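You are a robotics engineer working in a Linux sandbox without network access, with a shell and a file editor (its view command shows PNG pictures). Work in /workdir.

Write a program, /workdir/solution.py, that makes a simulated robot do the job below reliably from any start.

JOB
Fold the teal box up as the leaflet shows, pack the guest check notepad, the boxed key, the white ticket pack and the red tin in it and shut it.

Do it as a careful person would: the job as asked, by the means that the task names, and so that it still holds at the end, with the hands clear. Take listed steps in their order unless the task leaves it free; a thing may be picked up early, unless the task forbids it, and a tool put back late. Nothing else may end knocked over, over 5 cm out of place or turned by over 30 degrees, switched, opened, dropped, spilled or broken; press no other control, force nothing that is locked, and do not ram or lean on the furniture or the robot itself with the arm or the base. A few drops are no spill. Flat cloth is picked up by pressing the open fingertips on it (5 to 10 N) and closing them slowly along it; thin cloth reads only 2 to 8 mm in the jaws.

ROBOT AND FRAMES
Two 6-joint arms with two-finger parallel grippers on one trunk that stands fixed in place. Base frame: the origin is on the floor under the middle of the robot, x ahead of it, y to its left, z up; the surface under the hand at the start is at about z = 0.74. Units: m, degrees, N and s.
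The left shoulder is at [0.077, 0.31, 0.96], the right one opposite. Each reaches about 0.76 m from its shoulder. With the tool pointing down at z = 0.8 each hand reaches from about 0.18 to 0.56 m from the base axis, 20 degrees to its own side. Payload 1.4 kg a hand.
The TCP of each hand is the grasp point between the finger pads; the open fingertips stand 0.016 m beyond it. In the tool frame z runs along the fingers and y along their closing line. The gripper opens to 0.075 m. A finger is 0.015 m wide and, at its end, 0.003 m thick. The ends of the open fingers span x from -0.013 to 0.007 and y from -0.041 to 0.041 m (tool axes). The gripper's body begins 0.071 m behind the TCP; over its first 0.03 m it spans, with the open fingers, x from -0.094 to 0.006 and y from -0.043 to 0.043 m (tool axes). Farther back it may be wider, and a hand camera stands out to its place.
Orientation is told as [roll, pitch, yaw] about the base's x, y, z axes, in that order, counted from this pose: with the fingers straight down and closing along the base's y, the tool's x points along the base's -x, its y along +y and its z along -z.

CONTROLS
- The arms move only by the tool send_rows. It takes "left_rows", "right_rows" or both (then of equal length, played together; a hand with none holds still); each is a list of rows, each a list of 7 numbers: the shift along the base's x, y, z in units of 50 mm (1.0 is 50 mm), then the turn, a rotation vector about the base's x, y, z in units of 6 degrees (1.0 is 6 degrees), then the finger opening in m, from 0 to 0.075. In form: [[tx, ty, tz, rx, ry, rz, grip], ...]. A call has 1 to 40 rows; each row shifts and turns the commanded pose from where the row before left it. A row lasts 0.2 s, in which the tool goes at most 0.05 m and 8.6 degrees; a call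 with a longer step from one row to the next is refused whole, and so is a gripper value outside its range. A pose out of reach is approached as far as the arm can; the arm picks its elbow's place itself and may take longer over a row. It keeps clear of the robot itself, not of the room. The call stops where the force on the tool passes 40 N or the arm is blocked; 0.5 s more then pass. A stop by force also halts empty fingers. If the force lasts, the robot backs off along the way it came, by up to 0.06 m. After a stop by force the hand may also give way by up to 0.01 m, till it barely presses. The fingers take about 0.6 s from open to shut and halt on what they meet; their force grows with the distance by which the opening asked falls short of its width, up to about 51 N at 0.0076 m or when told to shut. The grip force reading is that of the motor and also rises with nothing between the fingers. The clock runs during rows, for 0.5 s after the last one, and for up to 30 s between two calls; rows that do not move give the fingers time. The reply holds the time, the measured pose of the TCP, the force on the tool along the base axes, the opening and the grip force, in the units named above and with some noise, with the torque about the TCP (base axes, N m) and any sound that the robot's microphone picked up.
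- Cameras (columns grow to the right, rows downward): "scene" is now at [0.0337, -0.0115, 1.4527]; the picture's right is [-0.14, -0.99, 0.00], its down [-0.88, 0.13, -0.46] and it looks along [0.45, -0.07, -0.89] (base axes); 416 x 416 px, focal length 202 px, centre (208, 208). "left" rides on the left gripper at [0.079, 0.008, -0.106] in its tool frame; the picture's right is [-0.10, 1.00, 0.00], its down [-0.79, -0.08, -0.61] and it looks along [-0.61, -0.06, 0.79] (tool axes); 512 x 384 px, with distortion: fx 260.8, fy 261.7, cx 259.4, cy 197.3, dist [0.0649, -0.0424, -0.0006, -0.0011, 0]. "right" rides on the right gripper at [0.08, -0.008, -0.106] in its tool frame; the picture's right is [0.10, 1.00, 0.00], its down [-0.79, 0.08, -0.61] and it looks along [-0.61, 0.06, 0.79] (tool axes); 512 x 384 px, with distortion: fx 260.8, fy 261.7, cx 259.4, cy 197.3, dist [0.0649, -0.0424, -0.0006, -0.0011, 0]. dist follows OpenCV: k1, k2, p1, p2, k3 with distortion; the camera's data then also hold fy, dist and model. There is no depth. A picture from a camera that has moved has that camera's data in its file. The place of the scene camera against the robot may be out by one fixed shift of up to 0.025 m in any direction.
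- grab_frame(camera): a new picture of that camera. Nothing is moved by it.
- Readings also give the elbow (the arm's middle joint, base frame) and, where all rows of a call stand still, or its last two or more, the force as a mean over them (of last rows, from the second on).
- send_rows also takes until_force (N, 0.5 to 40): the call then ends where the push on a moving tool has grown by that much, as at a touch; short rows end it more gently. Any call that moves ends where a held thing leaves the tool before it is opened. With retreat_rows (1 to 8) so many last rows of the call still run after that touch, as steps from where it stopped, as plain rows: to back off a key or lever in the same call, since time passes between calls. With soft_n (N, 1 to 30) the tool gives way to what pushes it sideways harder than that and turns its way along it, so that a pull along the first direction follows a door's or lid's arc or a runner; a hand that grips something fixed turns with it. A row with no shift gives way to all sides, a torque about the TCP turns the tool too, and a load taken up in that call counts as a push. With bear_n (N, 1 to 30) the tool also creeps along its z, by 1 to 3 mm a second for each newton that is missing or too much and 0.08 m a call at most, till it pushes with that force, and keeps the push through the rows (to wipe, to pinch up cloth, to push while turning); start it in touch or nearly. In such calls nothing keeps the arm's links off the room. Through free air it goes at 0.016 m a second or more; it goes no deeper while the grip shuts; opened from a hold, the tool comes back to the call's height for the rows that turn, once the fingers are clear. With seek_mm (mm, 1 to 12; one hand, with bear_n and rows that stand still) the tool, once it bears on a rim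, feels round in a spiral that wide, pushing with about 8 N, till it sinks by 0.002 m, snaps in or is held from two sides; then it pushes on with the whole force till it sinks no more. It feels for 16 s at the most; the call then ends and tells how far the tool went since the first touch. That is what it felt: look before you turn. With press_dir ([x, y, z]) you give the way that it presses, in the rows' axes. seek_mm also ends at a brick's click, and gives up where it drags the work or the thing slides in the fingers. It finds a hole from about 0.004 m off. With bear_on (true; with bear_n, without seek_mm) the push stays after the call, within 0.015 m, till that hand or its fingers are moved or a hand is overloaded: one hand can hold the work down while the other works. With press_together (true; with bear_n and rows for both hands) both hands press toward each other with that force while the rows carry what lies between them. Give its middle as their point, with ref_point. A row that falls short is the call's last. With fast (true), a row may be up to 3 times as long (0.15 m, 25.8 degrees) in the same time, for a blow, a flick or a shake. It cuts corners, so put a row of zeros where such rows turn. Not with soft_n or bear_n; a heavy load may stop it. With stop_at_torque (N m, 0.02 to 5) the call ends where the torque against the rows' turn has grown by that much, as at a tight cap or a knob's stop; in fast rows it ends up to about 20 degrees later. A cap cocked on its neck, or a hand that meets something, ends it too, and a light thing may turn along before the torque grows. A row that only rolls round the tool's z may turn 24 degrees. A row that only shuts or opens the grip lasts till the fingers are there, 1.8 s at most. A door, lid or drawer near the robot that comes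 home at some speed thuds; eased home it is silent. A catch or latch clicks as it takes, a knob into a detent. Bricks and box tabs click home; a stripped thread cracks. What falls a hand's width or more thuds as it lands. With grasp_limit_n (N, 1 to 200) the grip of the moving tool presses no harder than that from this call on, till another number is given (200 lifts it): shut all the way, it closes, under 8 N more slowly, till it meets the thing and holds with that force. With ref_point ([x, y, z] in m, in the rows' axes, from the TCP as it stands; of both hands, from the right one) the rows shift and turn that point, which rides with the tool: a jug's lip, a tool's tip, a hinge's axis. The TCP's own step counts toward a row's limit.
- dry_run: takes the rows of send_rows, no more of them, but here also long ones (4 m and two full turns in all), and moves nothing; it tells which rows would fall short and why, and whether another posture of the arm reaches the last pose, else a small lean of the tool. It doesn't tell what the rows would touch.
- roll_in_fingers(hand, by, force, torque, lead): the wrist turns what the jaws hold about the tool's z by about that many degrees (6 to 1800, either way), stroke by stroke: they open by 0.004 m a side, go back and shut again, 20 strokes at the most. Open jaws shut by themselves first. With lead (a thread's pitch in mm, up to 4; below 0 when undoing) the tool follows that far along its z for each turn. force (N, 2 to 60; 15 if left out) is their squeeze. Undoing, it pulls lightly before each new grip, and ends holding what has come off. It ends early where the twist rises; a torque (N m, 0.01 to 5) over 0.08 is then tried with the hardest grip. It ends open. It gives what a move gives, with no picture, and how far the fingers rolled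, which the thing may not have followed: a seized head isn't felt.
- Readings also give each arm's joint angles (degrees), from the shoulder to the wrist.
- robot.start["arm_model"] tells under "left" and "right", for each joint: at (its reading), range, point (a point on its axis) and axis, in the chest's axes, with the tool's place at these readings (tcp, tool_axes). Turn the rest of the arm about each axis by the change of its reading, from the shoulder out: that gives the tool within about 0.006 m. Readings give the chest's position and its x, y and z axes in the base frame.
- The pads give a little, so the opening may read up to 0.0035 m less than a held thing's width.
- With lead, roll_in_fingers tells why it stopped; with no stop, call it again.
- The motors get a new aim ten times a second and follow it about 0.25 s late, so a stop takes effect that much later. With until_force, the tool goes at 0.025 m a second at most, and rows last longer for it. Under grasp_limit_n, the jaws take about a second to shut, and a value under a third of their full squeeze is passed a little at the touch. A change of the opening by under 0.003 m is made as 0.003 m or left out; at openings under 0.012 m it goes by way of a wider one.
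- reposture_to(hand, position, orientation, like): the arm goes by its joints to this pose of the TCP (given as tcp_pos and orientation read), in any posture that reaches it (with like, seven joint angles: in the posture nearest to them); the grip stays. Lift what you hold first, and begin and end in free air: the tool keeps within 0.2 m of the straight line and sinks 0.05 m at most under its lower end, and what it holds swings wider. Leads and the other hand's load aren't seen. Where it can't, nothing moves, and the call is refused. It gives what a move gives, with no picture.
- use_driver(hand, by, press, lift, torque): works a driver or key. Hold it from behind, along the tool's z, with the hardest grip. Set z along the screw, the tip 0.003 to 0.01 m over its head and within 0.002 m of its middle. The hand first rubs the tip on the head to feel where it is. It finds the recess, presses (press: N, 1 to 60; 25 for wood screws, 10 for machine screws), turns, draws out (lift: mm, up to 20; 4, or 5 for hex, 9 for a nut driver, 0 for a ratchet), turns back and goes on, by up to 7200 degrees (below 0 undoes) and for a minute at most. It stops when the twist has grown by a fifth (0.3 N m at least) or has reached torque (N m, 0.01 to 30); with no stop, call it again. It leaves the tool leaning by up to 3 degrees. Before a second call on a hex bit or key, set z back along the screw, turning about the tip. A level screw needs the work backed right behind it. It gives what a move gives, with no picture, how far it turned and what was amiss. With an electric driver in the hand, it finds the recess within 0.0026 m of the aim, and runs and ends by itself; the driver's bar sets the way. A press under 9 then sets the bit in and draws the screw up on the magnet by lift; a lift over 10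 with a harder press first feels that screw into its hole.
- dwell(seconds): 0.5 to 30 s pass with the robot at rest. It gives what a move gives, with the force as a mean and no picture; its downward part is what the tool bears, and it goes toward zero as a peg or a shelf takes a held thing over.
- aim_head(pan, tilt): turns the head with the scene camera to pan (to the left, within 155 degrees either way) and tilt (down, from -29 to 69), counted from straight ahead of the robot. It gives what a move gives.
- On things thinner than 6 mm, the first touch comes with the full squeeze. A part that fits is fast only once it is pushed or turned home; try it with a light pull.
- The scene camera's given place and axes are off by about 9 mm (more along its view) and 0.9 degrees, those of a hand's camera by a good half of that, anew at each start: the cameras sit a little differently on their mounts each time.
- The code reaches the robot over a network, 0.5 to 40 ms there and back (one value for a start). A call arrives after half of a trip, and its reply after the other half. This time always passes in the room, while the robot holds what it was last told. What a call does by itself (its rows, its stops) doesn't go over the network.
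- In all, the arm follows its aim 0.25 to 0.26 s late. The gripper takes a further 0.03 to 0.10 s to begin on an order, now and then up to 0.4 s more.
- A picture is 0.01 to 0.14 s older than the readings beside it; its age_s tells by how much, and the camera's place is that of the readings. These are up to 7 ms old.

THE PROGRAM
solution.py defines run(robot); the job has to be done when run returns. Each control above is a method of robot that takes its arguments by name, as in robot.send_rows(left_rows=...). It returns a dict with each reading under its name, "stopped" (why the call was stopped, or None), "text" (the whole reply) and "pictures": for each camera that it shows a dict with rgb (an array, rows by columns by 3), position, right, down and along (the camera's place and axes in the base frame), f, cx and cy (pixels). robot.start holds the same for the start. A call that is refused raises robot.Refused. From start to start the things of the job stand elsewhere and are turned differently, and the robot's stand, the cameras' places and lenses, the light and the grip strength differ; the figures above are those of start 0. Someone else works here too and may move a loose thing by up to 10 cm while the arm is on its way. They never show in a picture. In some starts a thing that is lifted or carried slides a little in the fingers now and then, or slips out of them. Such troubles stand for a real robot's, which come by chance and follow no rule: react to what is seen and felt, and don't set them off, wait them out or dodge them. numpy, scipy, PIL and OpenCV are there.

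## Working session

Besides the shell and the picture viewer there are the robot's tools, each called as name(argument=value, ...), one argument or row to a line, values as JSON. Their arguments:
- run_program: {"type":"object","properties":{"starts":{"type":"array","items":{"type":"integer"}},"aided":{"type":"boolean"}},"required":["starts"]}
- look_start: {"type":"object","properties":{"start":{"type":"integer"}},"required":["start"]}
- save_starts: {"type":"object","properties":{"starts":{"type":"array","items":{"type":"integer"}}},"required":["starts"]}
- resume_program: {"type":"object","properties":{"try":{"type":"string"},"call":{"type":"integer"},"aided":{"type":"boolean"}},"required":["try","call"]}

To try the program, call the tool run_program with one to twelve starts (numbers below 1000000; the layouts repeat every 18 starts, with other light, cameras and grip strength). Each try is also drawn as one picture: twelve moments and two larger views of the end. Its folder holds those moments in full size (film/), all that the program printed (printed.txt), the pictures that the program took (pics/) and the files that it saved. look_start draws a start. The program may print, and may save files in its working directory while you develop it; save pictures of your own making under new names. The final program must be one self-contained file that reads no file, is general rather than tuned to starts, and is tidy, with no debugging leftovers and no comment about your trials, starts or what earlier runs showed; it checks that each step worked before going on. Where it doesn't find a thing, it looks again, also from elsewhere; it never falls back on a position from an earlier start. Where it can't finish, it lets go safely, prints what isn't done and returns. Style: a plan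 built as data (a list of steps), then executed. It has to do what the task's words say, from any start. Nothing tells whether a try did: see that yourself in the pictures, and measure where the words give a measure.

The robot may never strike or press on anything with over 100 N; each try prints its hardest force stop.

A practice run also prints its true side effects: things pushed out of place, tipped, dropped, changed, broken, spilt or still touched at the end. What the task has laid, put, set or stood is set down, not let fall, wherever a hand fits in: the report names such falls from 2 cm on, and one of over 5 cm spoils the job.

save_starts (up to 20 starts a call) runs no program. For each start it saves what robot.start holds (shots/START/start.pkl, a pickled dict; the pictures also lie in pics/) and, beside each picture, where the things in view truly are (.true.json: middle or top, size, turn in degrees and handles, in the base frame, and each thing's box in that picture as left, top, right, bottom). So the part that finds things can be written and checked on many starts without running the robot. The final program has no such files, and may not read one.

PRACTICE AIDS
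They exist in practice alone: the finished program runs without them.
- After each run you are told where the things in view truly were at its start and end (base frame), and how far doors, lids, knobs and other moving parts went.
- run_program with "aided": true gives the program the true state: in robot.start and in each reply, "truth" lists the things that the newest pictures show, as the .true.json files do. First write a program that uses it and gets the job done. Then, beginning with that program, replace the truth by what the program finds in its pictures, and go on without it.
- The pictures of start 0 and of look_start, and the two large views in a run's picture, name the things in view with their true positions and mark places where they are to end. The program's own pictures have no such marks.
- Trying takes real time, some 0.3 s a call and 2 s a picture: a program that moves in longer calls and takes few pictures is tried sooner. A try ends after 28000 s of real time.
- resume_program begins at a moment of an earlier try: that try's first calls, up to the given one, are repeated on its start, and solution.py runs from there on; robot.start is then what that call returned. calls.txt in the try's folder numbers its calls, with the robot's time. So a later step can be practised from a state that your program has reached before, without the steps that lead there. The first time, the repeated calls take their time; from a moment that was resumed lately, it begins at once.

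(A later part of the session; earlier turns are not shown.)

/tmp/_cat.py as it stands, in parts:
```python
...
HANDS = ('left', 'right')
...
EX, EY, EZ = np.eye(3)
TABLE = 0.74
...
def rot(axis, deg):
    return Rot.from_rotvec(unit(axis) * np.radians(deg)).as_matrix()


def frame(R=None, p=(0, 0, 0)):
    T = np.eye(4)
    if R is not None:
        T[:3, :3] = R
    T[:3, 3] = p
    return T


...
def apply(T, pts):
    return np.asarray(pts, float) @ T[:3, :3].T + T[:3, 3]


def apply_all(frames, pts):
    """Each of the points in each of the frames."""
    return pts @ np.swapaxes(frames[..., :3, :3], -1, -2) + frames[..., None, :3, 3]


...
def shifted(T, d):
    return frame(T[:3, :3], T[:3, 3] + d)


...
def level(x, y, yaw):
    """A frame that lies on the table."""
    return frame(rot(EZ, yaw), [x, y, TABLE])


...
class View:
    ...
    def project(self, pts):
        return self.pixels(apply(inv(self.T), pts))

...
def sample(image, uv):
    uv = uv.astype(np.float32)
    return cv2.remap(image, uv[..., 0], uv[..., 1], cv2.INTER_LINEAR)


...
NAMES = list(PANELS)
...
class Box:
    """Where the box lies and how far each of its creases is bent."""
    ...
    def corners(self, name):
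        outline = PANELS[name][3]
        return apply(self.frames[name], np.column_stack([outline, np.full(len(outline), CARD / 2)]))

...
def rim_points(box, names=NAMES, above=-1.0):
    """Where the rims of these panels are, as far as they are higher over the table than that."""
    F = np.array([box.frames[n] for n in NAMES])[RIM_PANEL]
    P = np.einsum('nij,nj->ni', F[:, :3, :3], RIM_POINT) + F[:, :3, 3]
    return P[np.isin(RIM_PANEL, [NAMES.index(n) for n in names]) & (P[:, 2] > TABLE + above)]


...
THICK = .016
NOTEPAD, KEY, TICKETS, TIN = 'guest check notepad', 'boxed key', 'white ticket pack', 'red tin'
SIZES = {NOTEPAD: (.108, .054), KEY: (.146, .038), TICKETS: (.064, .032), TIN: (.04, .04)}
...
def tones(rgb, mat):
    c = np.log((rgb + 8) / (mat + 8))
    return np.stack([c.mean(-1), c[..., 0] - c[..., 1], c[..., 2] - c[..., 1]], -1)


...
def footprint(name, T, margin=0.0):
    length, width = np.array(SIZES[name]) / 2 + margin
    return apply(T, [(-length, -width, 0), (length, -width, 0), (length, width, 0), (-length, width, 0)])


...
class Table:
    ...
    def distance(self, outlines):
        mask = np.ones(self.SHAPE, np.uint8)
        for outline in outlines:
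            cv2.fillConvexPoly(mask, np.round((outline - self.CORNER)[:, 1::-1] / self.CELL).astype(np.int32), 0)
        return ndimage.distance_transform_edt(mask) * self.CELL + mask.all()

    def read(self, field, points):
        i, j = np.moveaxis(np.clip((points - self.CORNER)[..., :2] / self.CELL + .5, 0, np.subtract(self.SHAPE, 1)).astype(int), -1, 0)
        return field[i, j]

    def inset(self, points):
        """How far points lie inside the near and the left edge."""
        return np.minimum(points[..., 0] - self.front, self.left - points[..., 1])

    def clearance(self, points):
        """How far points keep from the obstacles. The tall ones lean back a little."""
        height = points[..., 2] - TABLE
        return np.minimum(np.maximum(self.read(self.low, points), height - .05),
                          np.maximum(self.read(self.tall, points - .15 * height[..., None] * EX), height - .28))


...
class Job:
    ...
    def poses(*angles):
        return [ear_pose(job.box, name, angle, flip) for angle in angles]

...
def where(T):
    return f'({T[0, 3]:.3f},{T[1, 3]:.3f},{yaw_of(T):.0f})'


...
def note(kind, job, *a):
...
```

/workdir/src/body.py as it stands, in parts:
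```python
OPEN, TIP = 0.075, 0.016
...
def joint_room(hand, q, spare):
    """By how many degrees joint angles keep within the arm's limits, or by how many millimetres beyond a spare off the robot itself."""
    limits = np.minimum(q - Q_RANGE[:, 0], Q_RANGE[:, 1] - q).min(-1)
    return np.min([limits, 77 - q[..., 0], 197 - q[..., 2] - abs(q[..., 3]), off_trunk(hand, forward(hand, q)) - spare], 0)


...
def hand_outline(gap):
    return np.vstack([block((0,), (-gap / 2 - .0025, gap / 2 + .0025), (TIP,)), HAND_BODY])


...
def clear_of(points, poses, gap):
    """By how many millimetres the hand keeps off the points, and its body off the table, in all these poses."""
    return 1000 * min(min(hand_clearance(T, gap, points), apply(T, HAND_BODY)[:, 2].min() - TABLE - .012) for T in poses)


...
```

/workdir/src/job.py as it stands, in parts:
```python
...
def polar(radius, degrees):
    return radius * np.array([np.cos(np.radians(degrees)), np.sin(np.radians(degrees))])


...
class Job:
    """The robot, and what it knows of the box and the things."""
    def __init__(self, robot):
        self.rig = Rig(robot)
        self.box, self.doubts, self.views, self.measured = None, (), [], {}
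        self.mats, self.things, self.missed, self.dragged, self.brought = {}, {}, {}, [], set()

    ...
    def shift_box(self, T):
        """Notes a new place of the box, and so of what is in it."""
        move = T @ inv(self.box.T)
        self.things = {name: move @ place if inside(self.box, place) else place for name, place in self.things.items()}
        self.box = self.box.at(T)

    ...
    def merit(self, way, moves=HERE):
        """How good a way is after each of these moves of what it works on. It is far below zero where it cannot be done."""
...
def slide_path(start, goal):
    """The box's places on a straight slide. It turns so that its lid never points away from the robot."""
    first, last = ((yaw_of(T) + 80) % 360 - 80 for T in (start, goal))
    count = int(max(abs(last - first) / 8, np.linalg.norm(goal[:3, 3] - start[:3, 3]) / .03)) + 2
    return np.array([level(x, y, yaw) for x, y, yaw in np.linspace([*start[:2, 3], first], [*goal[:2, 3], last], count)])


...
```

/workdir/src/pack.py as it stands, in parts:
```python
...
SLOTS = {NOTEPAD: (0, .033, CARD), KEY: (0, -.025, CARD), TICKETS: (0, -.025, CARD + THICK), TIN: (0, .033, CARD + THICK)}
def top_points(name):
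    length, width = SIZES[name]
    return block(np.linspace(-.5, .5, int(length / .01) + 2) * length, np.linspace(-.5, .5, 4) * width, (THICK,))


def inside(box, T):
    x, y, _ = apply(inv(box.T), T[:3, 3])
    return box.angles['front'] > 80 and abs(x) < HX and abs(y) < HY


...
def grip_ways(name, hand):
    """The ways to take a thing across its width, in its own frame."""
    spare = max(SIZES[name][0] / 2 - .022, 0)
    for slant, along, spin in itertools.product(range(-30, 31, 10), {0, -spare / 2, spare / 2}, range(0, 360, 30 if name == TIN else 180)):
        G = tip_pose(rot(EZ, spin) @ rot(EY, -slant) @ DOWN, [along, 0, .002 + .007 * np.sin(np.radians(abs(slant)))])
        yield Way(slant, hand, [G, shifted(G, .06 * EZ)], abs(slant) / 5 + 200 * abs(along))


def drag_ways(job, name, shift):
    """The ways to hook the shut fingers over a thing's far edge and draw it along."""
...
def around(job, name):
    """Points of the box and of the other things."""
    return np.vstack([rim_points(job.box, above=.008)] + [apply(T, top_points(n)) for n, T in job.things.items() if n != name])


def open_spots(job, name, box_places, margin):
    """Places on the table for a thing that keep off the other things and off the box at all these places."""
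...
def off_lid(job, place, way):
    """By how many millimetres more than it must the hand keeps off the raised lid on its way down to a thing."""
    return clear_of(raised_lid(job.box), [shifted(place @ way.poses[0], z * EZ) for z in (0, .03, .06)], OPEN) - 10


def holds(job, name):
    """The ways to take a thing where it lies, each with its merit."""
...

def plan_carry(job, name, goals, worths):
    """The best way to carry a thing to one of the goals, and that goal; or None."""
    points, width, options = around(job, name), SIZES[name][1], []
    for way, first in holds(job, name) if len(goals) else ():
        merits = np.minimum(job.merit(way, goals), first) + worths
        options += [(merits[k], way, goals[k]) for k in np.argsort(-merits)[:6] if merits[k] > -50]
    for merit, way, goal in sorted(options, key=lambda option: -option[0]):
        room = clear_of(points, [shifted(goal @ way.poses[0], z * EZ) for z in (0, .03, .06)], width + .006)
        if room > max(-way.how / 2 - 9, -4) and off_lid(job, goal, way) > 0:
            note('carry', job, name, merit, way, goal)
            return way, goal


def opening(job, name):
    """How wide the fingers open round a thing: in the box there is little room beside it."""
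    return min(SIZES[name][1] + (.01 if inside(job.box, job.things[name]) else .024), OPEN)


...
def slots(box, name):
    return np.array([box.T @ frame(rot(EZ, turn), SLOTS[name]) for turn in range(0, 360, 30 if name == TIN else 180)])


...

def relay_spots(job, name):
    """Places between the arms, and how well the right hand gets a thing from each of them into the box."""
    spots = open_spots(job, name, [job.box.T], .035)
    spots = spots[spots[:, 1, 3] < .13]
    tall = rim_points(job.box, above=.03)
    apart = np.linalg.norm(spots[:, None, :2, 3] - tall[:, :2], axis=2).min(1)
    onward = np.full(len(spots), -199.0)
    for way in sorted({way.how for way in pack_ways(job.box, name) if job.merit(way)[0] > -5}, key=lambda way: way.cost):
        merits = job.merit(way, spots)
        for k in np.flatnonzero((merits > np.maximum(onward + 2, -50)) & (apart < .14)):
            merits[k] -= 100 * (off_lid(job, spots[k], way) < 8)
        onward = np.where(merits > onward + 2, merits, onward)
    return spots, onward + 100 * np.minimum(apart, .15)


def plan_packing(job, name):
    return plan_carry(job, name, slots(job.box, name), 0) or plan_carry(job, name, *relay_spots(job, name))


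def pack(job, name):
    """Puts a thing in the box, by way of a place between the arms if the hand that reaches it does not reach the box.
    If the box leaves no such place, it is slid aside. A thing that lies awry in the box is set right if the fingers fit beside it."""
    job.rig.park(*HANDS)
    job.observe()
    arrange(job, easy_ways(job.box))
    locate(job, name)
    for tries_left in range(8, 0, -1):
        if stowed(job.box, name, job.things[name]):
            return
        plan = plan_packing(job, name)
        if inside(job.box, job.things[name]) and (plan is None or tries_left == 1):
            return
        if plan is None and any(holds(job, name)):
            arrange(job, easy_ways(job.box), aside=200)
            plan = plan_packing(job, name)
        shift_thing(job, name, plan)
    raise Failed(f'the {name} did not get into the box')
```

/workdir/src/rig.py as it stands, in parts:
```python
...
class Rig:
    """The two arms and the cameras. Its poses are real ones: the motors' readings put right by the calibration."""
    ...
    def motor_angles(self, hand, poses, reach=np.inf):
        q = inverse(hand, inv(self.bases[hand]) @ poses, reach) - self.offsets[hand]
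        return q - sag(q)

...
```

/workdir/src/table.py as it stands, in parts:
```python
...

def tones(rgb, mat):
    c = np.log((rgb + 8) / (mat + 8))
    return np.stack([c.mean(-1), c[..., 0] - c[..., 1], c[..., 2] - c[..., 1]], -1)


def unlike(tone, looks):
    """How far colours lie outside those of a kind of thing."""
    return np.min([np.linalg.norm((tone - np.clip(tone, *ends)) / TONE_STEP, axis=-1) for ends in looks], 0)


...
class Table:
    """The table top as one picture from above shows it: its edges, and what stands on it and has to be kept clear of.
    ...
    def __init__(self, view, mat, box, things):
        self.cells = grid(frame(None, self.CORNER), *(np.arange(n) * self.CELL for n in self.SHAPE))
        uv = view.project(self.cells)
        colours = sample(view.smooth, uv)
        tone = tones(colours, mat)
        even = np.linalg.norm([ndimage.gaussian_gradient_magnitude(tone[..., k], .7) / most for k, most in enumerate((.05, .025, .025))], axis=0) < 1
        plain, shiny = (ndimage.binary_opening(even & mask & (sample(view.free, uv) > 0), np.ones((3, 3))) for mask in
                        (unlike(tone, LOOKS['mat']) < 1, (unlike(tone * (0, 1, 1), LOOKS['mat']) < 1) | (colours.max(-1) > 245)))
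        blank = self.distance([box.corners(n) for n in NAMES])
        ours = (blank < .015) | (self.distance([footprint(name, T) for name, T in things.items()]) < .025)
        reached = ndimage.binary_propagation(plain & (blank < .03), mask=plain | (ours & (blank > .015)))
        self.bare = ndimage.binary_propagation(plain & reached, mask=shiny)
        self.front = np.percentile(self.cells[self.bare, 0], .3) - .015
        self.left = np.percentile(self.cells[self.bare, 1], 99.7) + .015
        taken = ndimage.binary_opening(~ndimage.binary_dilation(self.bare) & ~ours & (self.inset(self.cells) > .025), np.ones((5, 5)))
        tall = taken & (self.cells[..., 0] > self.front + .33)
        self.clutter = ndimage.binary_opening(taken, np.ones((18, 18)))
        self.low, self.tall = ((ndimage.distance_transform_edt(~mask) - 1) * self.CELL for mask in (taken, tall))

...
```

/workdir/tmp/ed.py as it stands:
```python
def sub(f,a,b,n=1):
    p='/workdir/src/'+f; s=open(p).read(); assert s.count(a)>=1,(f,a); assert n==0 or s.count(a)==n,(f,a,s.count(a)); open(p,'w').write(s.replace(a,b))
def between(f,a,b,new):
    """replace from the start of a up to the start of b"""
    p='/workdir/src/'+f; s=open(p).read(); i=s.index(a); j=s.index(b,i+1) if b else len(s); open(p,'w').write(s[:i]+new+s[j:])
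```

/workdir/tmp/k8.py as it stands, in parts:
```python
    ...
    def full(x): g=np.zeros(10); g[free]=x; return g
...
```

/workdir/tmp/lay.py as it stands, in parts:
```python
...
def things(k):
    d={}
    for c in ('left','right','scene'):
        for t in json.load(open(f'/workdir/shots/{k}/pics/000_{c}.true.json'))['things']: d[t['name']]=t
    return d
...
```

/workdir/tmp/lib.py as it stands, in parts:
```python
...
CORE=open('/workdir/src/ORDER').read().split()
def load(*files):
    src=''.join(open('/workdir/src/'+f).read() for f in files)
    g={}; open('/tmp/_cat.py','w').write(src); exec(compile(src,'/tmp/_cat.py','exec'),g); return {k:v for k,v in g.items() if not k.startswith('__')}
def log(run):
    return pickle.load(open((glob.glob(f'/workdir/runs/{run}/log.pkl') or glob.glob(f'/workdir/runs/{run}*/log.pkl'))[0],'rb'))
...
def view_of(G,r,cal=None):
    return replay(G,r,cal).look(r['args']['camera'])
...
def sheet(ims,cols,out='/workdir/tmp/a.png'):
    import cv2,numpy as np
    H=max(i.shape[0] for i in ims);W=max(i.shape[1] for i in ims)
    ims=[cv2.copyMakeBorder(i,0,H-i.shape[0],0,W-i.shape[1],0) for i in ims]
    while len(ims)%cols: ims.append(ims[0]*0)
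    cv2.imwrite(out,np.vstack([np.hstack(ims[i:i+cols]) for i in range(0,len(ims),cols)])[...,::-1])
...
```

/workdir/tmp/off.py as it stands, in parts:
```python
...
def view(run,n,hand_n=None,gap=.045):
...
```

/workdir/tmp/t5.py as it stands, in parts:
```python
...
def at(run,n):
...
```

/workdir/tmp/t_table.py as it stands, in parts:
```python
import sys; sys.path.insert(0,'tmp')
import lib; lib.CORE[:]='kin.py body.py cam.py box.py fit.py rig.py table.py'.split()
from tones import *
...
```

```bash
cd /workdir && cat > tmp/t6.py <<'E'
import sys; sys.path.insert(0,'tmp')
from t5 import *
import cv2
job=at('098_start1080',633); name=NOTEPAD; job.things[name]=level(.487,.063,58)
print([(w.hand,w.how,round(w.cost,1),round(m,1)) for w,m in holds(job,name)])
pts=around(job,name)
for w,first in holds(job,name):
    if w.hand=='right':
        for g in slots(job.box,name):
            print(w.how,w.cost,round(job.merit(w,g[None])[0],1),clear_of(pts,[shifted(g@w.poses[0],z*EZ) for z in (0,.03,.06)],.06),off_lid(job,g,w))
print('----')
job=at('098_start1083',594); job.things[name]=start=level(.631,.115,0)
pts=around(job,name)
for h in HANDS:
  for w in grip_ways(name,h):
    P=start@w.poses
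    jr=joint_room(h,job.rig.motor_angles(h,P),0).min()
    if jr>-10: print(h,w.how,w.cost,w.poses[0][:3,3],jr.round(1),(1000*job.rig.table.clearance(apply_all(P,hand_outline(OPEN)))).min().round(1),round(clear_of(pts,P,OPEN),1))
table=job.rig.table
box = table.distance([job.box.corners(n) for n in NAMES])
taken = np.minimum(box, table.distance([footprint(n, T) for n, T in job.things.items() if n != name]))
goals = np.array([shifted(start, [*polar(far, bearing), 0]) for far in (.04, .07, .11, .15) for bearing in range(0, 360, 15)])
swept = np.array([apply_all(start + share * (goals - start), top_points(name)) for share in np.linspace(0, 1, 6)])
room = np.min([table.read(taken, swept), table.clearance(swept), table.inset(swept) - .01], 0).min(2)
worths = np.max([job.merit(way, goals) for hand in HANDS for way in grip_ways(name, hand)], 0) + 300 * np.minimum(room[-1], .025)
free = np.flatnonzero((room.min(0) >= np.minimum(room[0], .012)) & (room[-1] > .012))
print(room[0,0],len(free))
for i,k in enumerate(free[np.argsort(-worths[free])]):
    ways=list(drag_ways(job, name, (goals[k] - start)[:3, 3]))
    print(i,(goals[k]-start)[:2,3],round(worths[k],1),len(ways),max([round(job.merit(w)[0],1) for w in ways],default=None))
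L=log('098_start1083'); t=table
k=[i for i,r in enumerate(L) if r['control']=='grab_frame' and r['args']['camera']=='scene'][-1]
v=view_of(G,L[k],L[k]['after'])
top=sample(v.smooth,v.project(t.cells)).astype(np.uint8)
im=top.copy(); im[t.low<0]=im[t.low<0]//2+np.array([0,120,0],np.uint8); im[t.tall<0]=top[t.tall<0]//2+np.array([120,0,120],np.uint8)
sheet([cv2.resize(np.ascontiguousarray(x[180:30:-1,260:90:-1]),None,fx=4,fy=4,interpolation=cv2.INTER_NEAREST) for x in (top,im)],2)
E
python3 tmp/t6.py
```

```text
[('left', -30, 9.2, np.float64(-8.3)), ('left', -20, 4.0, np.float64(1.9)), ('left', -20, 7.2, np.float64(2.2)), ('left', -20, 7.2, np.float64(-5.7)), ('left', -20, 7.2, np.float64(4.1)), ('left', -10, 2.0, np.float64(8.3)), ('left', -10, 2.0, np.float64(9.4)), ('left', -10, 5.2, np.float64(5.5)), ('left', -10, 5.2, np.float64(4.5)), ('left', -10, 5.2, np.float64(6.4)), ('left', 0, 0.0, np.float64(11.1)), ('left', 0, 0.0, np.float64(11.6)), ('left', 0, 3.2, np.float64(8.1)), ('left', 0, 3.2, np.float64(8.3)), ('left', 0, 3.2, np.float64(7.5)), ('left', 0, 3.2, np.float64(8.4)), ('left', 10, 2.0, np.float64(7.9)), ('left', 10, 2.0, np.float64(9.4)), ('left', 10, 5.2, np.float64(6.3)), ('left', 10, 5.2, np.float64(6.1)), ('left', 10, 5.2, np.float64(6.1)), ('left', 20, 4.0, np.float64(6.9)), ('left', 20, 7.2, np.float64(4.0)), ('left', 20, 7.2, np.float64(3.4)), ('left', 30, 6.0, np.float64(0.7)), ('left', 30, 9.2, np.float64(0.5)), ('left', 30, 9.2, np.float64(-5.8))]
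----
left 30 6.0 [-0.008  0.     0.019] 17.5 -5.0 30.0
left 30 9.2 [-0.024  0.     0.019] 29.3 -5.0 30.0
left 30 9.2 [0.008 0.    0.019] -9.5 -5.0 27.2
-0.005 7
0 [-0.145  0.039] 18.6 0 None
1 [-0.106  0.028] 16.8 0 None
2 [-0.061  0.035] 15.1 0 None
3 [-0.13   0.075] 14.7 0 None
4 [-0.049  0.049] 11.6 0 None
5 [-0.068  0.018] 9.9 0 None
6 [0.055 0.095] -111.9 0 None
```

View /workdir/tmp/a.png

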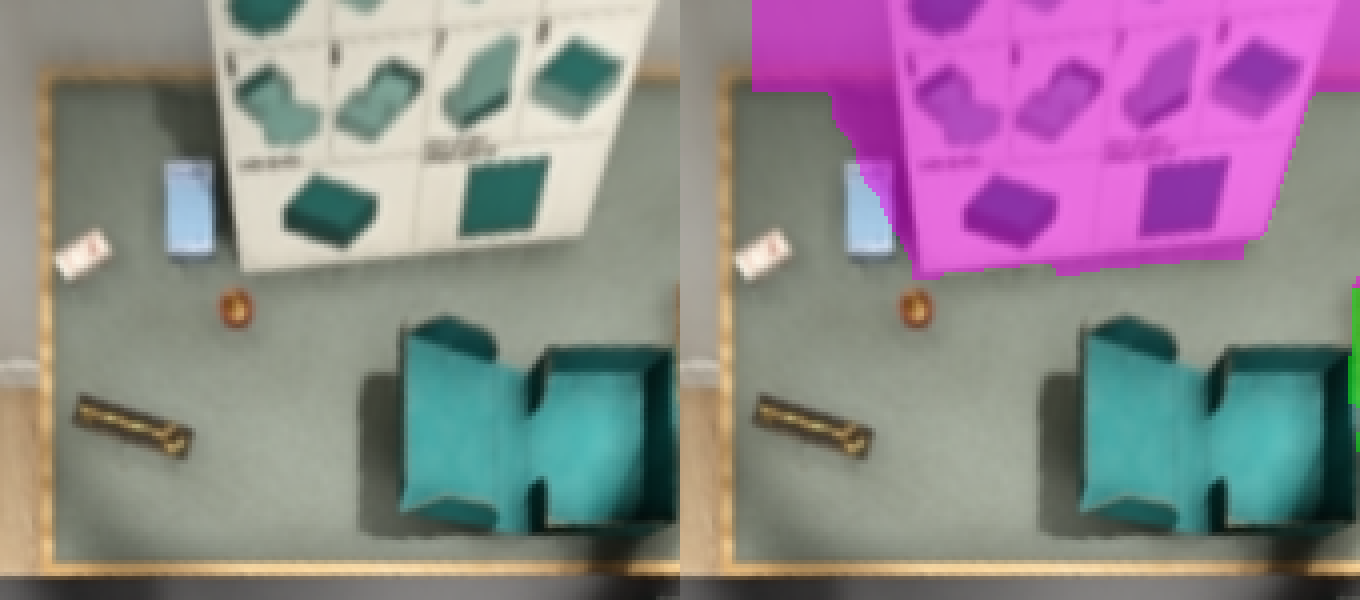

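```bash
cd /workdir && cat > tmp/t7.py <<'E'
import sys; sys.path.insert(0,'tmp')
from lib import *
import numpy as np
out={}
G=load(*CORE)
for d in sorted(glob.glob('runs/089*')+glob.glob('runs/092*')+glob.glob('runs/097*')+glob.glob('runs/098*')+glob.glob('runs/086*')):
    L=pickle.load(open(d+'/log.pkl','rb'))
    k=[i for i,r in enumerate(L) if r['control']=='grab_frame' and 'find_things' in r['stack']][-1]
    r={x:y for x,y in L[k].items()}
    r['after']={x:y for x,y in r['after'].items() if x!='table'}
    out[d[5:8]+'_'+d[-4:]]=r
pickle.dump(out,open('tmp/tables.pkl','wb')); print(len(out))
E
python3 tmp/t7.py; cat > tmp/t8.py <<'E'
import sys; sys.path.insert(0,'tmp')
from lib import *
import numpy as np, cv2
G=load(*CORE); globals().update(G)
np.set_printoptions(precision=2,suppress=True,linewidth=220)
D=pickle.load(open('tmp/tables.pkl','rb'))
for key,(x0,y0) in (('098_1083',(.70,.20)),('097_1042',(.74,.16))):
    r=D[key]; a=r['after']; v=view_of(G,r,a); mat=a['mats']['scene']
    P=np.array([[[x0,y,TABLE] for y in np.arange(y0,y0-.15,-.01)]])
    c=sample(v.smooth,v.project(P)); print(key,mat); print(c[0].T); print(tones(c,mat)[0].T)
E
python3 tmp/t8.py
```

```text
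56
098_1083 [142.43 146.36 132.12]
[[116.58 118.44 117.92 116.84 117.41 116.51 115.61 104.52  76.1   67.29  65.14  63.77  58.86 113.49 213.85]
 [122.92 124.62 123.75 122.91 123.48 121.98 121.12 109.05  79.83  70.6   69.02  67.58  62.06 112.88 210.33]
 [110.06 111.56 110.66 109.71 110.9  109.68 109.17  97.5   69.69  60.96  58.26  57.29  52.29 102.12 196.87]]
[[-0.17 -0.16 -0.17 -0.18 -0.17 -0.18 -0.18 -0.28 -0.58 -0.69 -0.72 -0.74 -0.81 -0.23  0.37]
 [-0.02 -0.02 -0.02 -0.02 -0.02 -0.02 -0.02 -0.01 -0.02 -0.02 -0.03 -0.03 -0.02  0.03  0.04]
 [-0.01 -0.01 -0.01 -0.01 -0.   -0.   -0.   -0.01 -0.03 -0.03 -0.05 -0.05 -0.05  0.    0.03]]
097_1042 [126.17 133.13 116.88]
[[104.11 105.63 106.91 106.87 105.58 104.16 103.8   96.07  74.07  66.59  63.43  62.99  60.5   82.66 177.81]
 [110.74 111.98 113.59 113.78 112.75 110.8  109.95 101.58  78.38  70.45  67.21  66.55  64.13  84.09 176.1 ]
 [ 95.3   96.87  98.78  98.69  97.39  95.69  95.17  87.78  64.96  57.23  53.94  53.82  51.18  70.17 158.75]]
[[-0.18 -0.17 -0.15 -0.15 -0.16 -0.18 -0.18 -0.26 -0.51 -0.61 -0.65 -0.66 -0.7  -0.43  0.29]
 [-0.01 -0.   -0.01 -0.01 -0.01 -0.01 -0.   -0.   -0.    0.   -0.    0.   -0.    0.03  0.06]
 [-0.02 -0.01 -0.01 -0.01 -0.01 -0.01 -0.01 -0.01 -0.05 -0.06 -0.07 -0.06 -0.08 -0.04  0.02]]
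```

```bash
cd /workdir && cp src/table.py /tmp/table_old.py && python3 - <<'E'
import sys; sys.path.insert(0,'tmp')
from ed import sub
sub('table.py','''        self.left = np.percentile(self.cells[self.bare, 1], 99.7) + .015
''','''        self.left = np.percentile(self.cells[self.bare, 1], 99.7) + .015
        shaded = ndimage.binary_opening((unlike(tone, SHADE) < .5) & (sample(view.free, uv) > 0), np.ones((3, 3)))
        self.bare = ndimage.binary_propagation(self.bare, mask=shaded | self.bare)
''',1)
sub('table.py','''

def tones(rgb, mat):''','''
# The mat in a shadow.
SHADE = [((-1.2, -.03, -.08), (0, .02, .02))]


def tones(rgb, mat):''',1)
E
cat > tmp/t8.py <<'E'
import sys; sys.path.insert(0,'tmp')
from lib import *
import numpy as np, cv2, shutil
G=load(*CORE); globals().update(G)
shutil.copy('/tmp/table_old.py','src/_t.py'); O=load(*[f if f!='table.py' else '_t.py' for f in CORE]); os.remove('src/_t.py')
D=pickle.load(open('tmp/tables.pkl','rb')); rows=[]
for key,r in D.items():
    a=r['after']; v=view_of(G,r,a); mat=a['mats']['scene']
    t=Table(v,mat,Box(*a['box']),a['things']); o=O['Table'](v,mat,Box(*a['box']),a['things'])
    top=sample(v.smooth,v.project(t.cells)).astype(np.uint8); im=top.copy()
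    freed=(o.low<0)&(t.low>=0); still=t.low<0
    im[still]=top[still]//2+np.array([120,0,120],np.uint8); im[freed]=top[freed]//2+np.array([0,120,0],np.uint8)
    im=cv2.resize(np.ascontiguousarray(im[180:25:-1,260:25:-1]),None,fx=1.6,fy=1.6,interpolation=cv2.INTER_AREA); cv2.putText(im,key,(3,14),0,.5,(255,255,0),1)
    rows.append((freed[:170].sum(),key,im))
rows.sort(key=lambda x:-x[0]); print([(k,int(n)) for n,k,_ in rows])
sheet([x[2] for x in rows[:16]],4)
E
python3 tmp/t8.py
```

```text
[('098_1077', 1601), ('089_1005', 1599), ('086_1005', 1555), ('098_1083', 1553), ('089_1022', 1509), ('092_1029', 1349), ('097_1059', 1301), ('097_1041', 1289), ('089_1018', 1219), ('089_1023', 1171), ('098_1075', 1096), ('086_1011', 1095), ('097_1060', 1077), ('098_1079', 1052), ('098_1072', 1040), ('086_1012', 1032), ('097_1039', 1024), ('097_1040', 1010), ('098_1078', 994), ('098_1074', 989), ('086_1014', 969), ('097_1042', 966), ('092_1036', 960), ('086_1006', 934), ('098_1076', 934), ('089_1021', 918), ('089_1025', 909), ('097_1058', 897), ('098_1080', 890), ('097_1044', 887), ('086_1013', 872), ('086_1016', 871), ('092_1027', 848), ('098_1082', 844), ('097_1043', 829), ('097_1064', 812), ('092_1034', 810), ('089_1026', 805), ('092_1028', 804), ('092_1032', 789), ('092_1038', 786), ('098_1081', 750), ('092_1031', 673), ('097_1071', 651), ('089_1020', 646), ('092_1030', 644), ('089_1024', 590), ('097_1057', 581), ('089_1019', 579), ('086_1010', 578), ('098_1073', 573), ('086_1017', 550), ('092_1035', 533), ('092_1037', 512), ('086_1015', 341), ('092_1033', 310)]
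```

View /workdir/tmp/a.png

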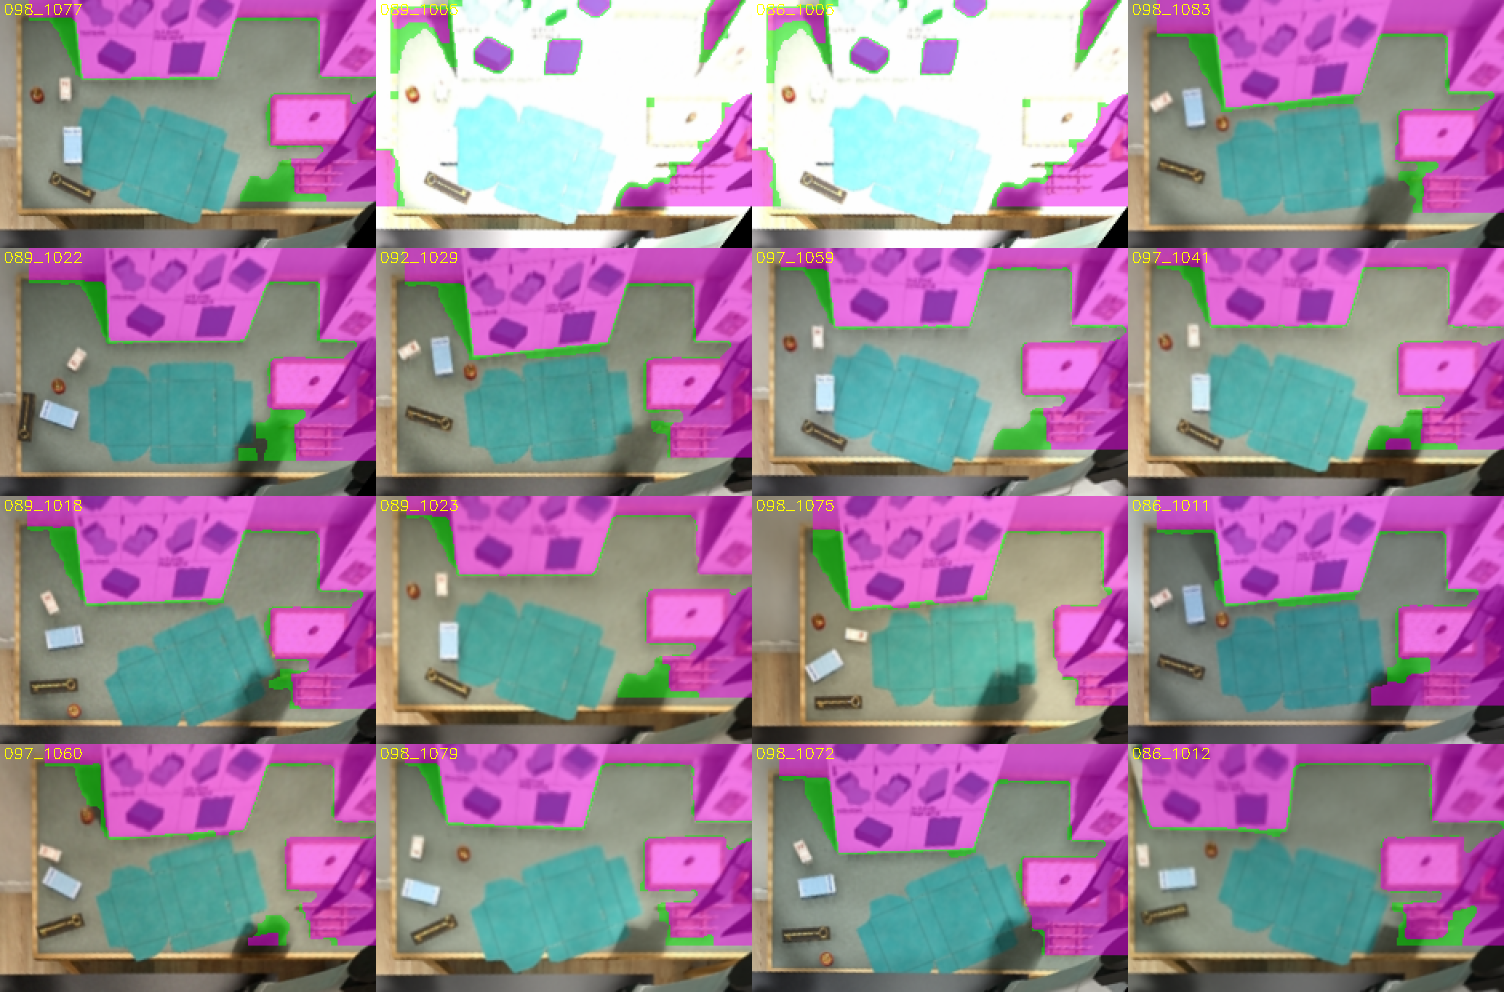

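```bash
cd /workdir && grep -n "\.bare" src/*.py; python3 - <<'E'
import sys; sys.path.insert(0,'tmp')
from ed import sub
sub('table.py','''        self.bare = ndimage.binary_propagation(self.bare, mask=shaded | self.bare)
        taken = ndimage.binary_opening(~ndimage.binary_dilation(self.bare) & ~ours''','''        clear = ndimage.binary_propagation(ndimage.binary_dilation(self.bare), mask=shaded)
        taken = ndimage.binary_opening(~clear & ~ours''',1)
E
python3 tmp/t8.py; cat > tmp/t6.py <<'E'
import sys; sys.path.insert(0,'tmp')
from t5 import *
import cv2
D=pickle.load(open('tmp/tables.pkl','rb'))
def remap(job,key):
    r=D[key]; a=r['after']; job.rig.table=Table(view_of(G,r,a),a['mats']['scene'],Box(*a['box']),a['things'])
if __name__=='__main__':
  name=NOTEPAD
  job=at('098_start1080',633); job.things[name]=start=level(.487,.063,58); remap(job,'098_1080')
  pts=around(job,name)
  for h in ('right',):
    for w in grip_ways(name,h):
      P=start@w.poses
      jr=joint_room(h,job.rig.motor_angles(h,P),0).min()
      if jr>-10: print(h,w.how,w.cost,w.poses[0][:3,3],jr.round(1),(1000*job.rig.table.clearance(apply_all(P,hand_outline(OPEN)))).min().round(1),round(clear_of(pts,P,OPEN),1),off_lid(job,start,w))
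  print(job.things)
  print('---')
  job=at('098_start1083',594); job.things[name]=start=level(.631,.115,0); remap(job,'098_1083')
  pts=around(job,name)
  for h in HANDS:
    for w in grip_ways(name,h):
      P=start@w.poses
      jr=joint_room(h,job.rig.motor_angles(h,P),0).min()
      if jr>-10: print(h,w.how,w.cost,w.poses[0][:3,3],jr.round(1),(1000*job.rig.table.clearance(apply_all(P,hand_outline(OPEN)))).round(1),round(clear_of(pts,P,OPEN),1))
  table=job.rig.table
  box = table.distance([job.box.corners(n) for n in NAMES])
  taken = np.minimum(box, table.distance([footprint(n, T) for n, T in job.things.items() if n != name]))
  goals = np.array([shifted(start, [*polar(far, bearing), 0]) for far in (.04, .07, .11, .15) for bearing in range(0, 360, 15)])
  swept = np.array([apply_all(start + share * (goals - start), top_points(name)) for share in np.linspace(0, 1, 6)])
  room = np.min([table.read(taken, swept), table.clearance(swept), table.inset(swept) - .01], 0).min(2)
  worths = np.max([job.merit(way, goals) for hand in HANDS for way in grip_ways(name, hand)], 0) + 300 * np.minimum(room[-1], .025)
  free = np.flatnonzero((room.min(0) >= np.minimum(room[0], .012)) & (room[-1] > .012))
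  print(room[0,0],len(free))
  for i,k in enumerate(free[np.argsort(-worths[free])]):
    ways=list(drag_ways(job, name, (goals[k] - start)[:3, 3]))
    print(i,(goals[k]-start)[:2,3],round(worths[k],1),len(ways),max([round(job.merit(w)[0],1) for w in ways],default=None))
E
python3 tmp/t6.py
```

```text
src/table.py:130:        self.bare = ndimage.binary_propagation(plain & reached, mask=shiny)
src/table.py:131:        self.front = np.percentile(self.cells[self.bare, 0], .3) - .015
src/table.py:132:        self.left = np.percentile(self.cells[self.bare, 1], 99.7) + .015
src/table.py:134:        self.bare = ndimage.binary_propagation(self.bare, mask=shaded | self.bare)
src/table.py:135:        taken = ndimage.binary_opening(~ndimage.binary_dilation(self.bare) & ~ours & (self.inset(self.cells) > .025), np.ones((5, 5)))
[('089_1022', 1104), ('098_1083', 1087), ('098_1077', 1085), ('089_1005', 946), ('086_1005', 912), ('092_1029', 899), ('097_1059', 868), ('097_1041', 830), ('089_1023', 807), ('098_1075', 772), ('089_1018', 750), ('097_1039', 716), ('097_1060', 696), ('086_1011', 683), ('089_1021', 673), ('098_1072', 644), ('098_1074', 638), ('097_1042', 586), ('098_1078', 579), ('092_1036', 570), ('098_1079', 568), ('097_1040', 550), ('086_1012', 548), ('086_1014', 546), ('097_1044', 536), ('098_1076', 514), ('086_1016', 508), ('092_1027', 493), ('097_1058', 482), ('098_1080', 474), ('097_1064', 473), ('086_1006', 471), ('098_1082', 458), ('092_1034', 446), ('092_1038', 444), ('089_1025', 439), ('086_1013', 417), ('098_1081', 398), ('092_1028', 391), ('089_1026', 385), ('092_1032', 378), ('089_1020', 367), ('086_1010', 359), ('097_1043', 356), ('092_1031', 306), ('098_1073', 282), ('089_1024', 258), ('097_1057', 248), ('097_1071', 242), ('089_1019', 235), ('092_1037', 225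), ('086_1017', 195), ('092_1035', 192), ('092_1030', 181), ('086_1015', 142), ('092_1033', 97)]
right 20 4.0 [-0.005  0.     0.019] 6.8 109.0 6.2 -8.232293620637062
right 20 7.2 [-0.021  0.     0.019] 22.8 104.8 -2.4 -15.289745160369508
right 30 6.0 [-0.008  0.     0.019] 39.6 106.8 -5.1 -15.112010410096026
right 30 9.2 [-0.024  0.     0.019] 40.2 112.0 -13.0 -23.0311682907014
right 30 9.2 [0.008 0.    0.019] 32.2 106.0 2.8 -7.192852529490873
{'guest check notepad': array([[ 0.53 , -0.848,  0.   ,  0.487],
       [ 0.848,  0.53 ,  0.   ,  0.063],
       [ 0.   ,  0.   ,  1.   ,  0.74 ],
       [ 0.   ,  0.   ,  0.   ,  1.   ]]), 'boxed key': array([[ 0.174, -0.985,  0.   ,  0.405],
       [ 0.985,  0.174,  0.   ,  0.141],
       [ 0.   ,  0.   ,  1.   ,  0.74 ],
       [ 0.   ,  0.   ,  0.   ,  1.   ]]), 'white ticket pack': array([[-0.309, -0.951,  0.   ,  0.637],
       [ 0.951, -0.309,  0.   ,  0.151],
       [ 0.   ,  0.   ,  1.   ,  0.74 ],
       [ 0.   ,  0.   ,  0.   ,  1.   ]]), 'red tin': array([[ 0.99 ,  0.139,  0.   ,  0.405],
       [-0.139,  0.99 ,  0.   ,  0.256],
       [ 0.   ,  0.   ,  1.   ,  0.74 ],
       [ 0.   ,  0.   ,  0.   ,  1.   ]])}
---
left 30 6.0 [-0.008  0.     0.019] 17.5 [[ 13.   90.5   5.   91.2  15.  101.9  82.3 100.9 119.2 132.9  26.6  95.5]
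 [ 15.   90.5   5.   95.   15.6 101.9  82.3 100.9 119.2 132.9  28.5  96.1]] 30.0
left 30 9.2 [-0.024  0.     0.019] 29.3 [[ 15.   93.2   6.2  94.6  17.4 105.   96.2 115.2 129.4 144.2  34.1  98.1]
 [ 15.   93.2  10.   96.1  23.3 105.   96.2 115.2 129.4 144.2  41.1 100.9]] 30.0
left 30 9.2 [0.008 0.    0.019] -9.5 [[ 10.   90.    5.   90.   15.  100.   64.5  82.3 107.4 119.2  25.   93.2]
 [ 10.8  90.    5.   93.2  15.  100.   64.5  95.3 107.4 119.2  25.   95. ]] 27.2
0.02 25
0 [-0.145  0.039] 18.6 0 None
1 [-0.106  0.028] 16.8 0 None
2 [-0.068  0.018] 15.2 0 None
3 [-0.061  0.035] 15.1 0 None
4 [-0.039  0.01 ] 13.5 0 None
5 [-0.035  0.02 ] 13.5 0 None
6 [-0.028  0.028] 13.5 6 10.9
7 [-0.02   0.035] 13.5 9 15.6
8 [-0.01   0.039] 12.8 15 15.6
9 [-0.049  0.049] 11.6 6 10.9
10 [0.   0.04] 11.6 18 16.4
11 [0.01  0.039] 9.9 18 17.6
12 [-0.04  0.  ] 8.7 9 2.5
13 [0.02  0.035] 7.6 19 17.6
14 [0.028 0.028] 5.8 22 17.6
15 [0.035 0.061] 4.2 24 17.6
16 [0.035 0.02 ] -5.7 30 18.4
17 [0.055 0.095] -111.7 24 17.6
18 [0.049 0.049] -121.9 22 17.6
19 [0.039 0.01 ] -122.5 30 18.4
20 [0.04 0.  ] -128.7 30 18.4
21 [0.061 0.035] -131.7 21 17.6
22 [0.078 0.078] -136.4 28 17.6
23 [0.068 0.018] -139.5 21 17.6
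24 [0.07 0.  ] -148.4 18 17.6
```

View /workdir/tmp/a.png

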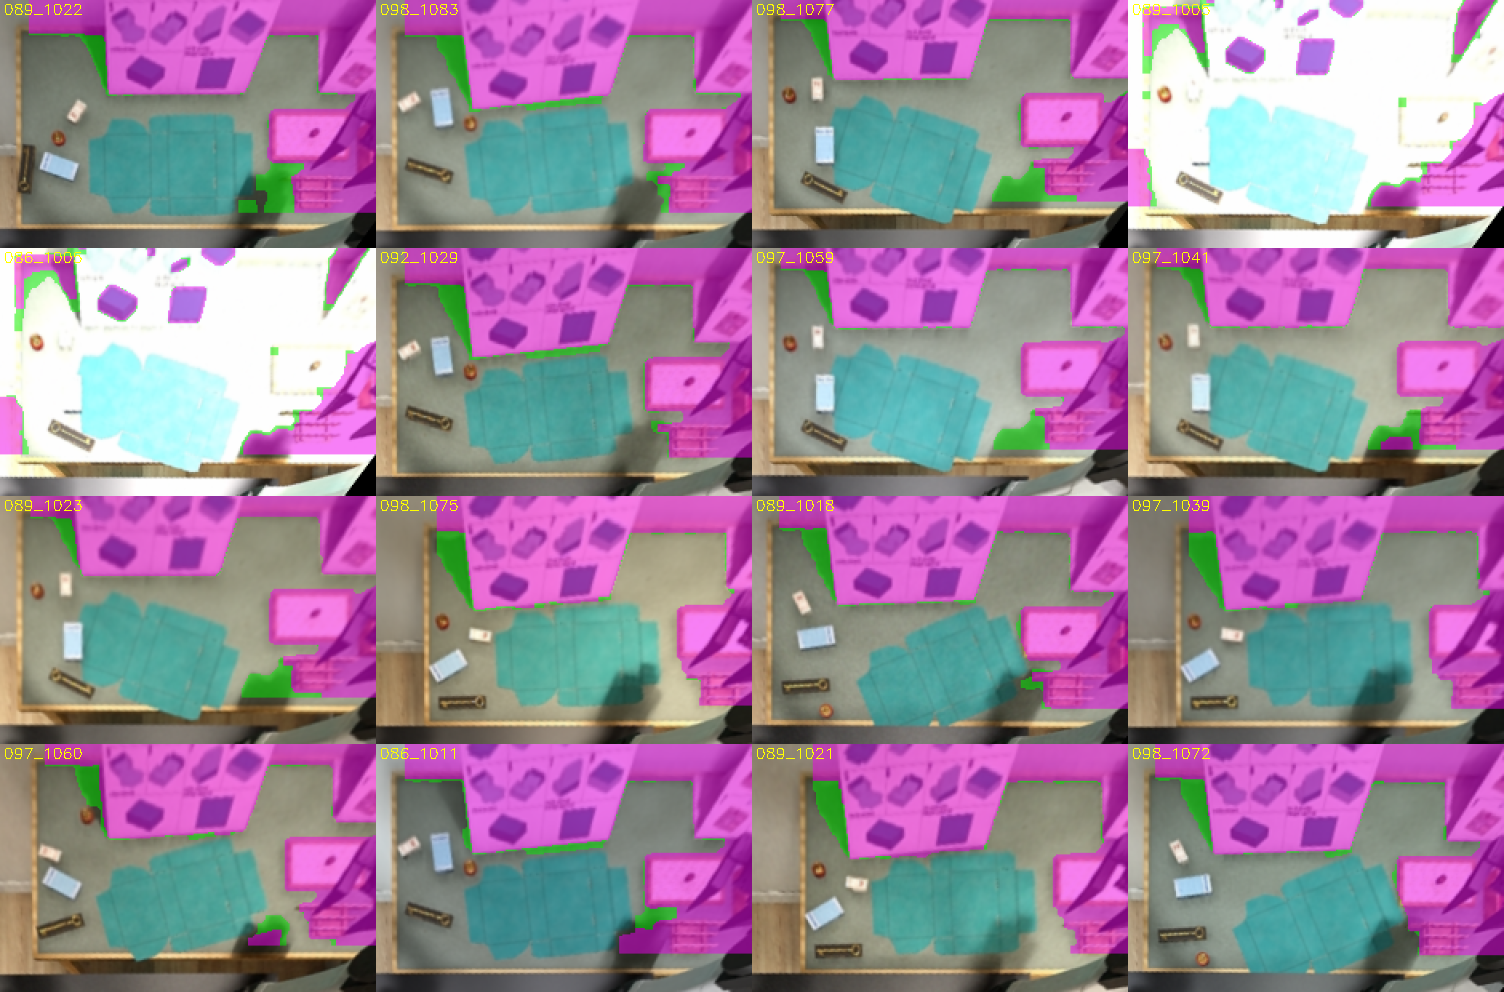

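```bash
cd /workdir && python3 - <<'E'
import sys; sys.path.insert(0,'tmp')
from ed import sub,between
between('pack.py','def plan_carry(job, name, goals, worths):','def opening(job, name):','''def fits(job, name, way, goal):
    """Whether the hand has room to set a thing down at a goal. Slanted back, it would come to rest on the rim of the box."""
    poses = [shifted(goal @ way.poses[0], z * EZ) for z in (0, .03, .06)]
    return clear_of(around(job, name), poses, SIZES[name][1] + .006) > max(-way.how / 2 - 9, -4) and off_lid(job, goal, way) > 0


def plan_carry(job, name, goals, worths):
    """The best way to carry a thing to one of the goals, and that goal; or None."""
    options = []
    for way, first in holds(job, name) if len(goals) else ():
        merits = np.minimum(job.merit(way, goals), first) + worths
        options += [(merits[k], way, goals[k]) for k in np.argsort(-merits)[:6] if merits[k] > -50]
    for merit, way, goal in sorted(options, key=lambda option: -option[0]):
        if fits(job, name, way, goal):
            note('carry', job, name, merit, way, goal)
            return way, goal


''')
between('pack.py','def relay_spots(job, name):','def pack(job, name):','''def relay_spots(job, name):
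    """Places between the arms, and how well the right hand gets a thing from each of them into the box."""
    spots = open_spots(job, name, [job.box.T], .035)
    spots = spots[spots[:, 1, 3] < .13]
    apart = np.linalg.norm(spots[:, None, :2, 3] - rim_points(job.box, above=.03)[:, :2], axis=2).min(1)
    goals, onward = slots(job.box, name), np.full(len(spots), -199.0)
    for way in sorted(grip_ways(name, 'right'), key=lambda way: way.cost):
        if any(fits(job, name, way, goal) for goal in goals[job.merit(way, goals) > -5]):
            merits = job.merit(way, spots)
            for k in np.flatnonzero((merits > np.maximum(onward + 2, -50)) & (apart < .22)):
                merits[k] -= 100 * (off_lid(job, spots[k], way) < 8)
            onward = np.where(merits > onward + 2, merits, onward)
    for T in job.relayed.get(name, ()):
        onward -= 15 * (np.linalg.norm((spots - T)[:, :3, 3], axis=1) < .03)
    return spots, onward + 100 * np.minimum(apart, .15)


def plan_packing(job, name):
    """Straight into the box, or else to a place between the arms: rather not to one from where it did not get on before."""
    plan = plan_carry(job, name, slots(job.box, name), 0)
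    if plan is None:
        job.relayed.setdefault(name, []).append(job.things[name])
    return plan or plan_carry(job, name, *relay_spots(job, name))


''')
sub('job.py','''        self.mats, self.things, self.missed, self.dragged, self.brought = {}, {}, {}, [], set()''','''        self.mats, self.things, self.missed, self.relayed, self.dragged, self.brought = {}, {}, {}, {}, [], set()''',1)
E
cat > tmp/stress.py <<'E'
"""planning-only rehearsal of the packing with displaced things"""
import sys,time; sys.path.insert(0,'tmp')
from t6 import *
import multiprocessing as mp
EV=[]
G['note']=lambda *a:None
G['locate']=lambda job,name:None
Job.observe=lambda s,*a:None
Rig.park=lambda s,*a:None
def carry_(job,name,way,goal):
    EV.append(f"{name.split()[-1][:3]}:{way.hand[0]}{way.how}{'B' if inside(job.box,goal) else ''}")
    e=.001 if inside(job.box,goal) else .004
    job.things[name]=goal@level(*RNG.normal(0,e,2),RNG.normal(0,1.5))@frame(None,-TABLE*EZ)
    if inside(job.box,goal): job.brought.add(name)
    return True
def drag_(job,name):
    w=G['plan_drag'](job,name); EV.append(f"{name.split()[-1][:3]}:drag{w.hand[0]}{np.linalg.norm(w.how):.2f}")
    job.things[name]=shifted(job.things[name],w.how*RNG.uniform(.7,1.05))@frame(rot(EZ,RNG.normal(0,8)))
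    return False
def slide_(job,goal,sides=None):
    G['clear_away'](job,slide_path(job.box.T,goal)); EV.append('slide'); job.shift_box(goal)
G.update(carry=carry_,drag=drag_,slide=slide_)
def state(d):
    L=log(d); n=next(i for i,r in enumerate(L) if r.get('after',{}).get('step',0)==13)+3
    job=at(d,n); remap(job,d[:4]+d[-4:]); return job
def displace(job,name):
    t=job.rig.table; T0=job.things[name]
    for _ in range(200):
        T=shifted(T0,[*polar(RNG.uniform(.04,.1),RNG.uniform(0,360)),0])@frame(rot(EZ,RNG.uniform(-20,20)))
        P=apply(T,top_points(name))-THICK*EZ
        taken=t.distance([job.box.corners(n) for n in NAMES]+[footprint(n,X) for n,X in job.things.items() if n!=name])
        if t.read(taken,P).min()>.01 and t.inset(P).min()>.02 and t.clearance(P).min()>.012 and T[0,3]<.68:
            job.things[name]=T; return
def one(arg):
    global RNG
    d,seed=arg; RNG=np.random.default_rng([seed,int(d[-4:])]); EV.clear(); t=time.time()
    job=state(d); names=list(SLOTS); moved=names[RNG.integers(4)] if seed else None; res='ok'; w=''
    try:
        for name in names:
            if name==moved: displace(job,name); w=where(job.things[name])
            for k in range(3):
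                try: G['pack'](job,name); break
                except Failed as e:
                    EV.append('!!')
                    if k==2: raise
    except Failed as e: res='FAIL '+str(e)+' '+where(job.things[name])
    return f"{d[:3]}_{d[-4:]} s{seed} {time.time()-t:3.0f}s {str(moved).split()[-1]} {w} {res} | {' '.join(EV)}"
if __name__=='__main__':
    runs={}
    for d in sorted(glob.glob('runs/092*')+glob.glob('runs/097*')+glob.glob('runs/098*')): runs[int(d[-4:])%18]=d[5:]
    args=[(d,s) for s in range(int(sys.argv[1]),int(sys.argv[2])) for d in runs.values()]
    with mp.Pool(2) as p:
        for r in p.imap(one,args): print(r,flush=True)
E
export OMP_NUM_THREADS=1 OPENBLAS_NUM_THREADS=1; time timeout 560 python3 tmp/stress.py 0 2 2>&1 | tee tmp/stress0.txt | cut -c1-200
```

```text
multiprocessing.pool.RemoteTraceback: 
"""
Traceback (most recent call last):
  File "/workdir/tmp/stress.py", line 42, in one
    try: G['pack'](job,name); break
         ~~~~~~~~~^^^^^^^^^^
  File "/tmp/_cat.py", line 2101, in pack
    locate(job, name)
    ~~~~~~^^^^^^^^^^^
  File "/tmp/_cat.py", line 1816, in locate
    for view in overviews(job.rig):
                ~~~~~~~~~^^^^^^^^^
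  File "/tmp/_cat.py", line 1804, in overviews
    yield rig.look('scene')
          ~~~~~~~~^^^^^^^^^
  File "/tmp/_cat.py", line 867, in look
    view = View(self.call('grab_frame', camera=camera)['pictures'][camera])
                ~~~~~~~~~^^^^^^^^^^^^^^^^^^^^^^^^^^^^^
  File "/tmp/_cat.py", line 2387, in _logged
    r = _call(self, control, **kw)
  File "/tmp/_cat.py", line 718, in call
    self.reply = {**self.reply, 'stopped': None, 'heard': '', **getattr(self.robot, control)(**arguments)}
                                                                ~~~~~~~^^^^^^^^^^^^^^^^^^^^^
AttributeError: 'R' object has no attribute 'grab_frame'
"""

The above exception was the direct cause of the following exception:

Traceback (most recent call last):
  File "/workdir/tmp/stress.py", line 53, in <module>
    for r in p.imap(one,args): print(r,flush=True)
             ~~~~~~^^^^^^^^^^
AttributeError: 'R' object has no attribute 'grab_frame'
real	0m1.081s
user	0m0.901s
sys	0m0.435s
```

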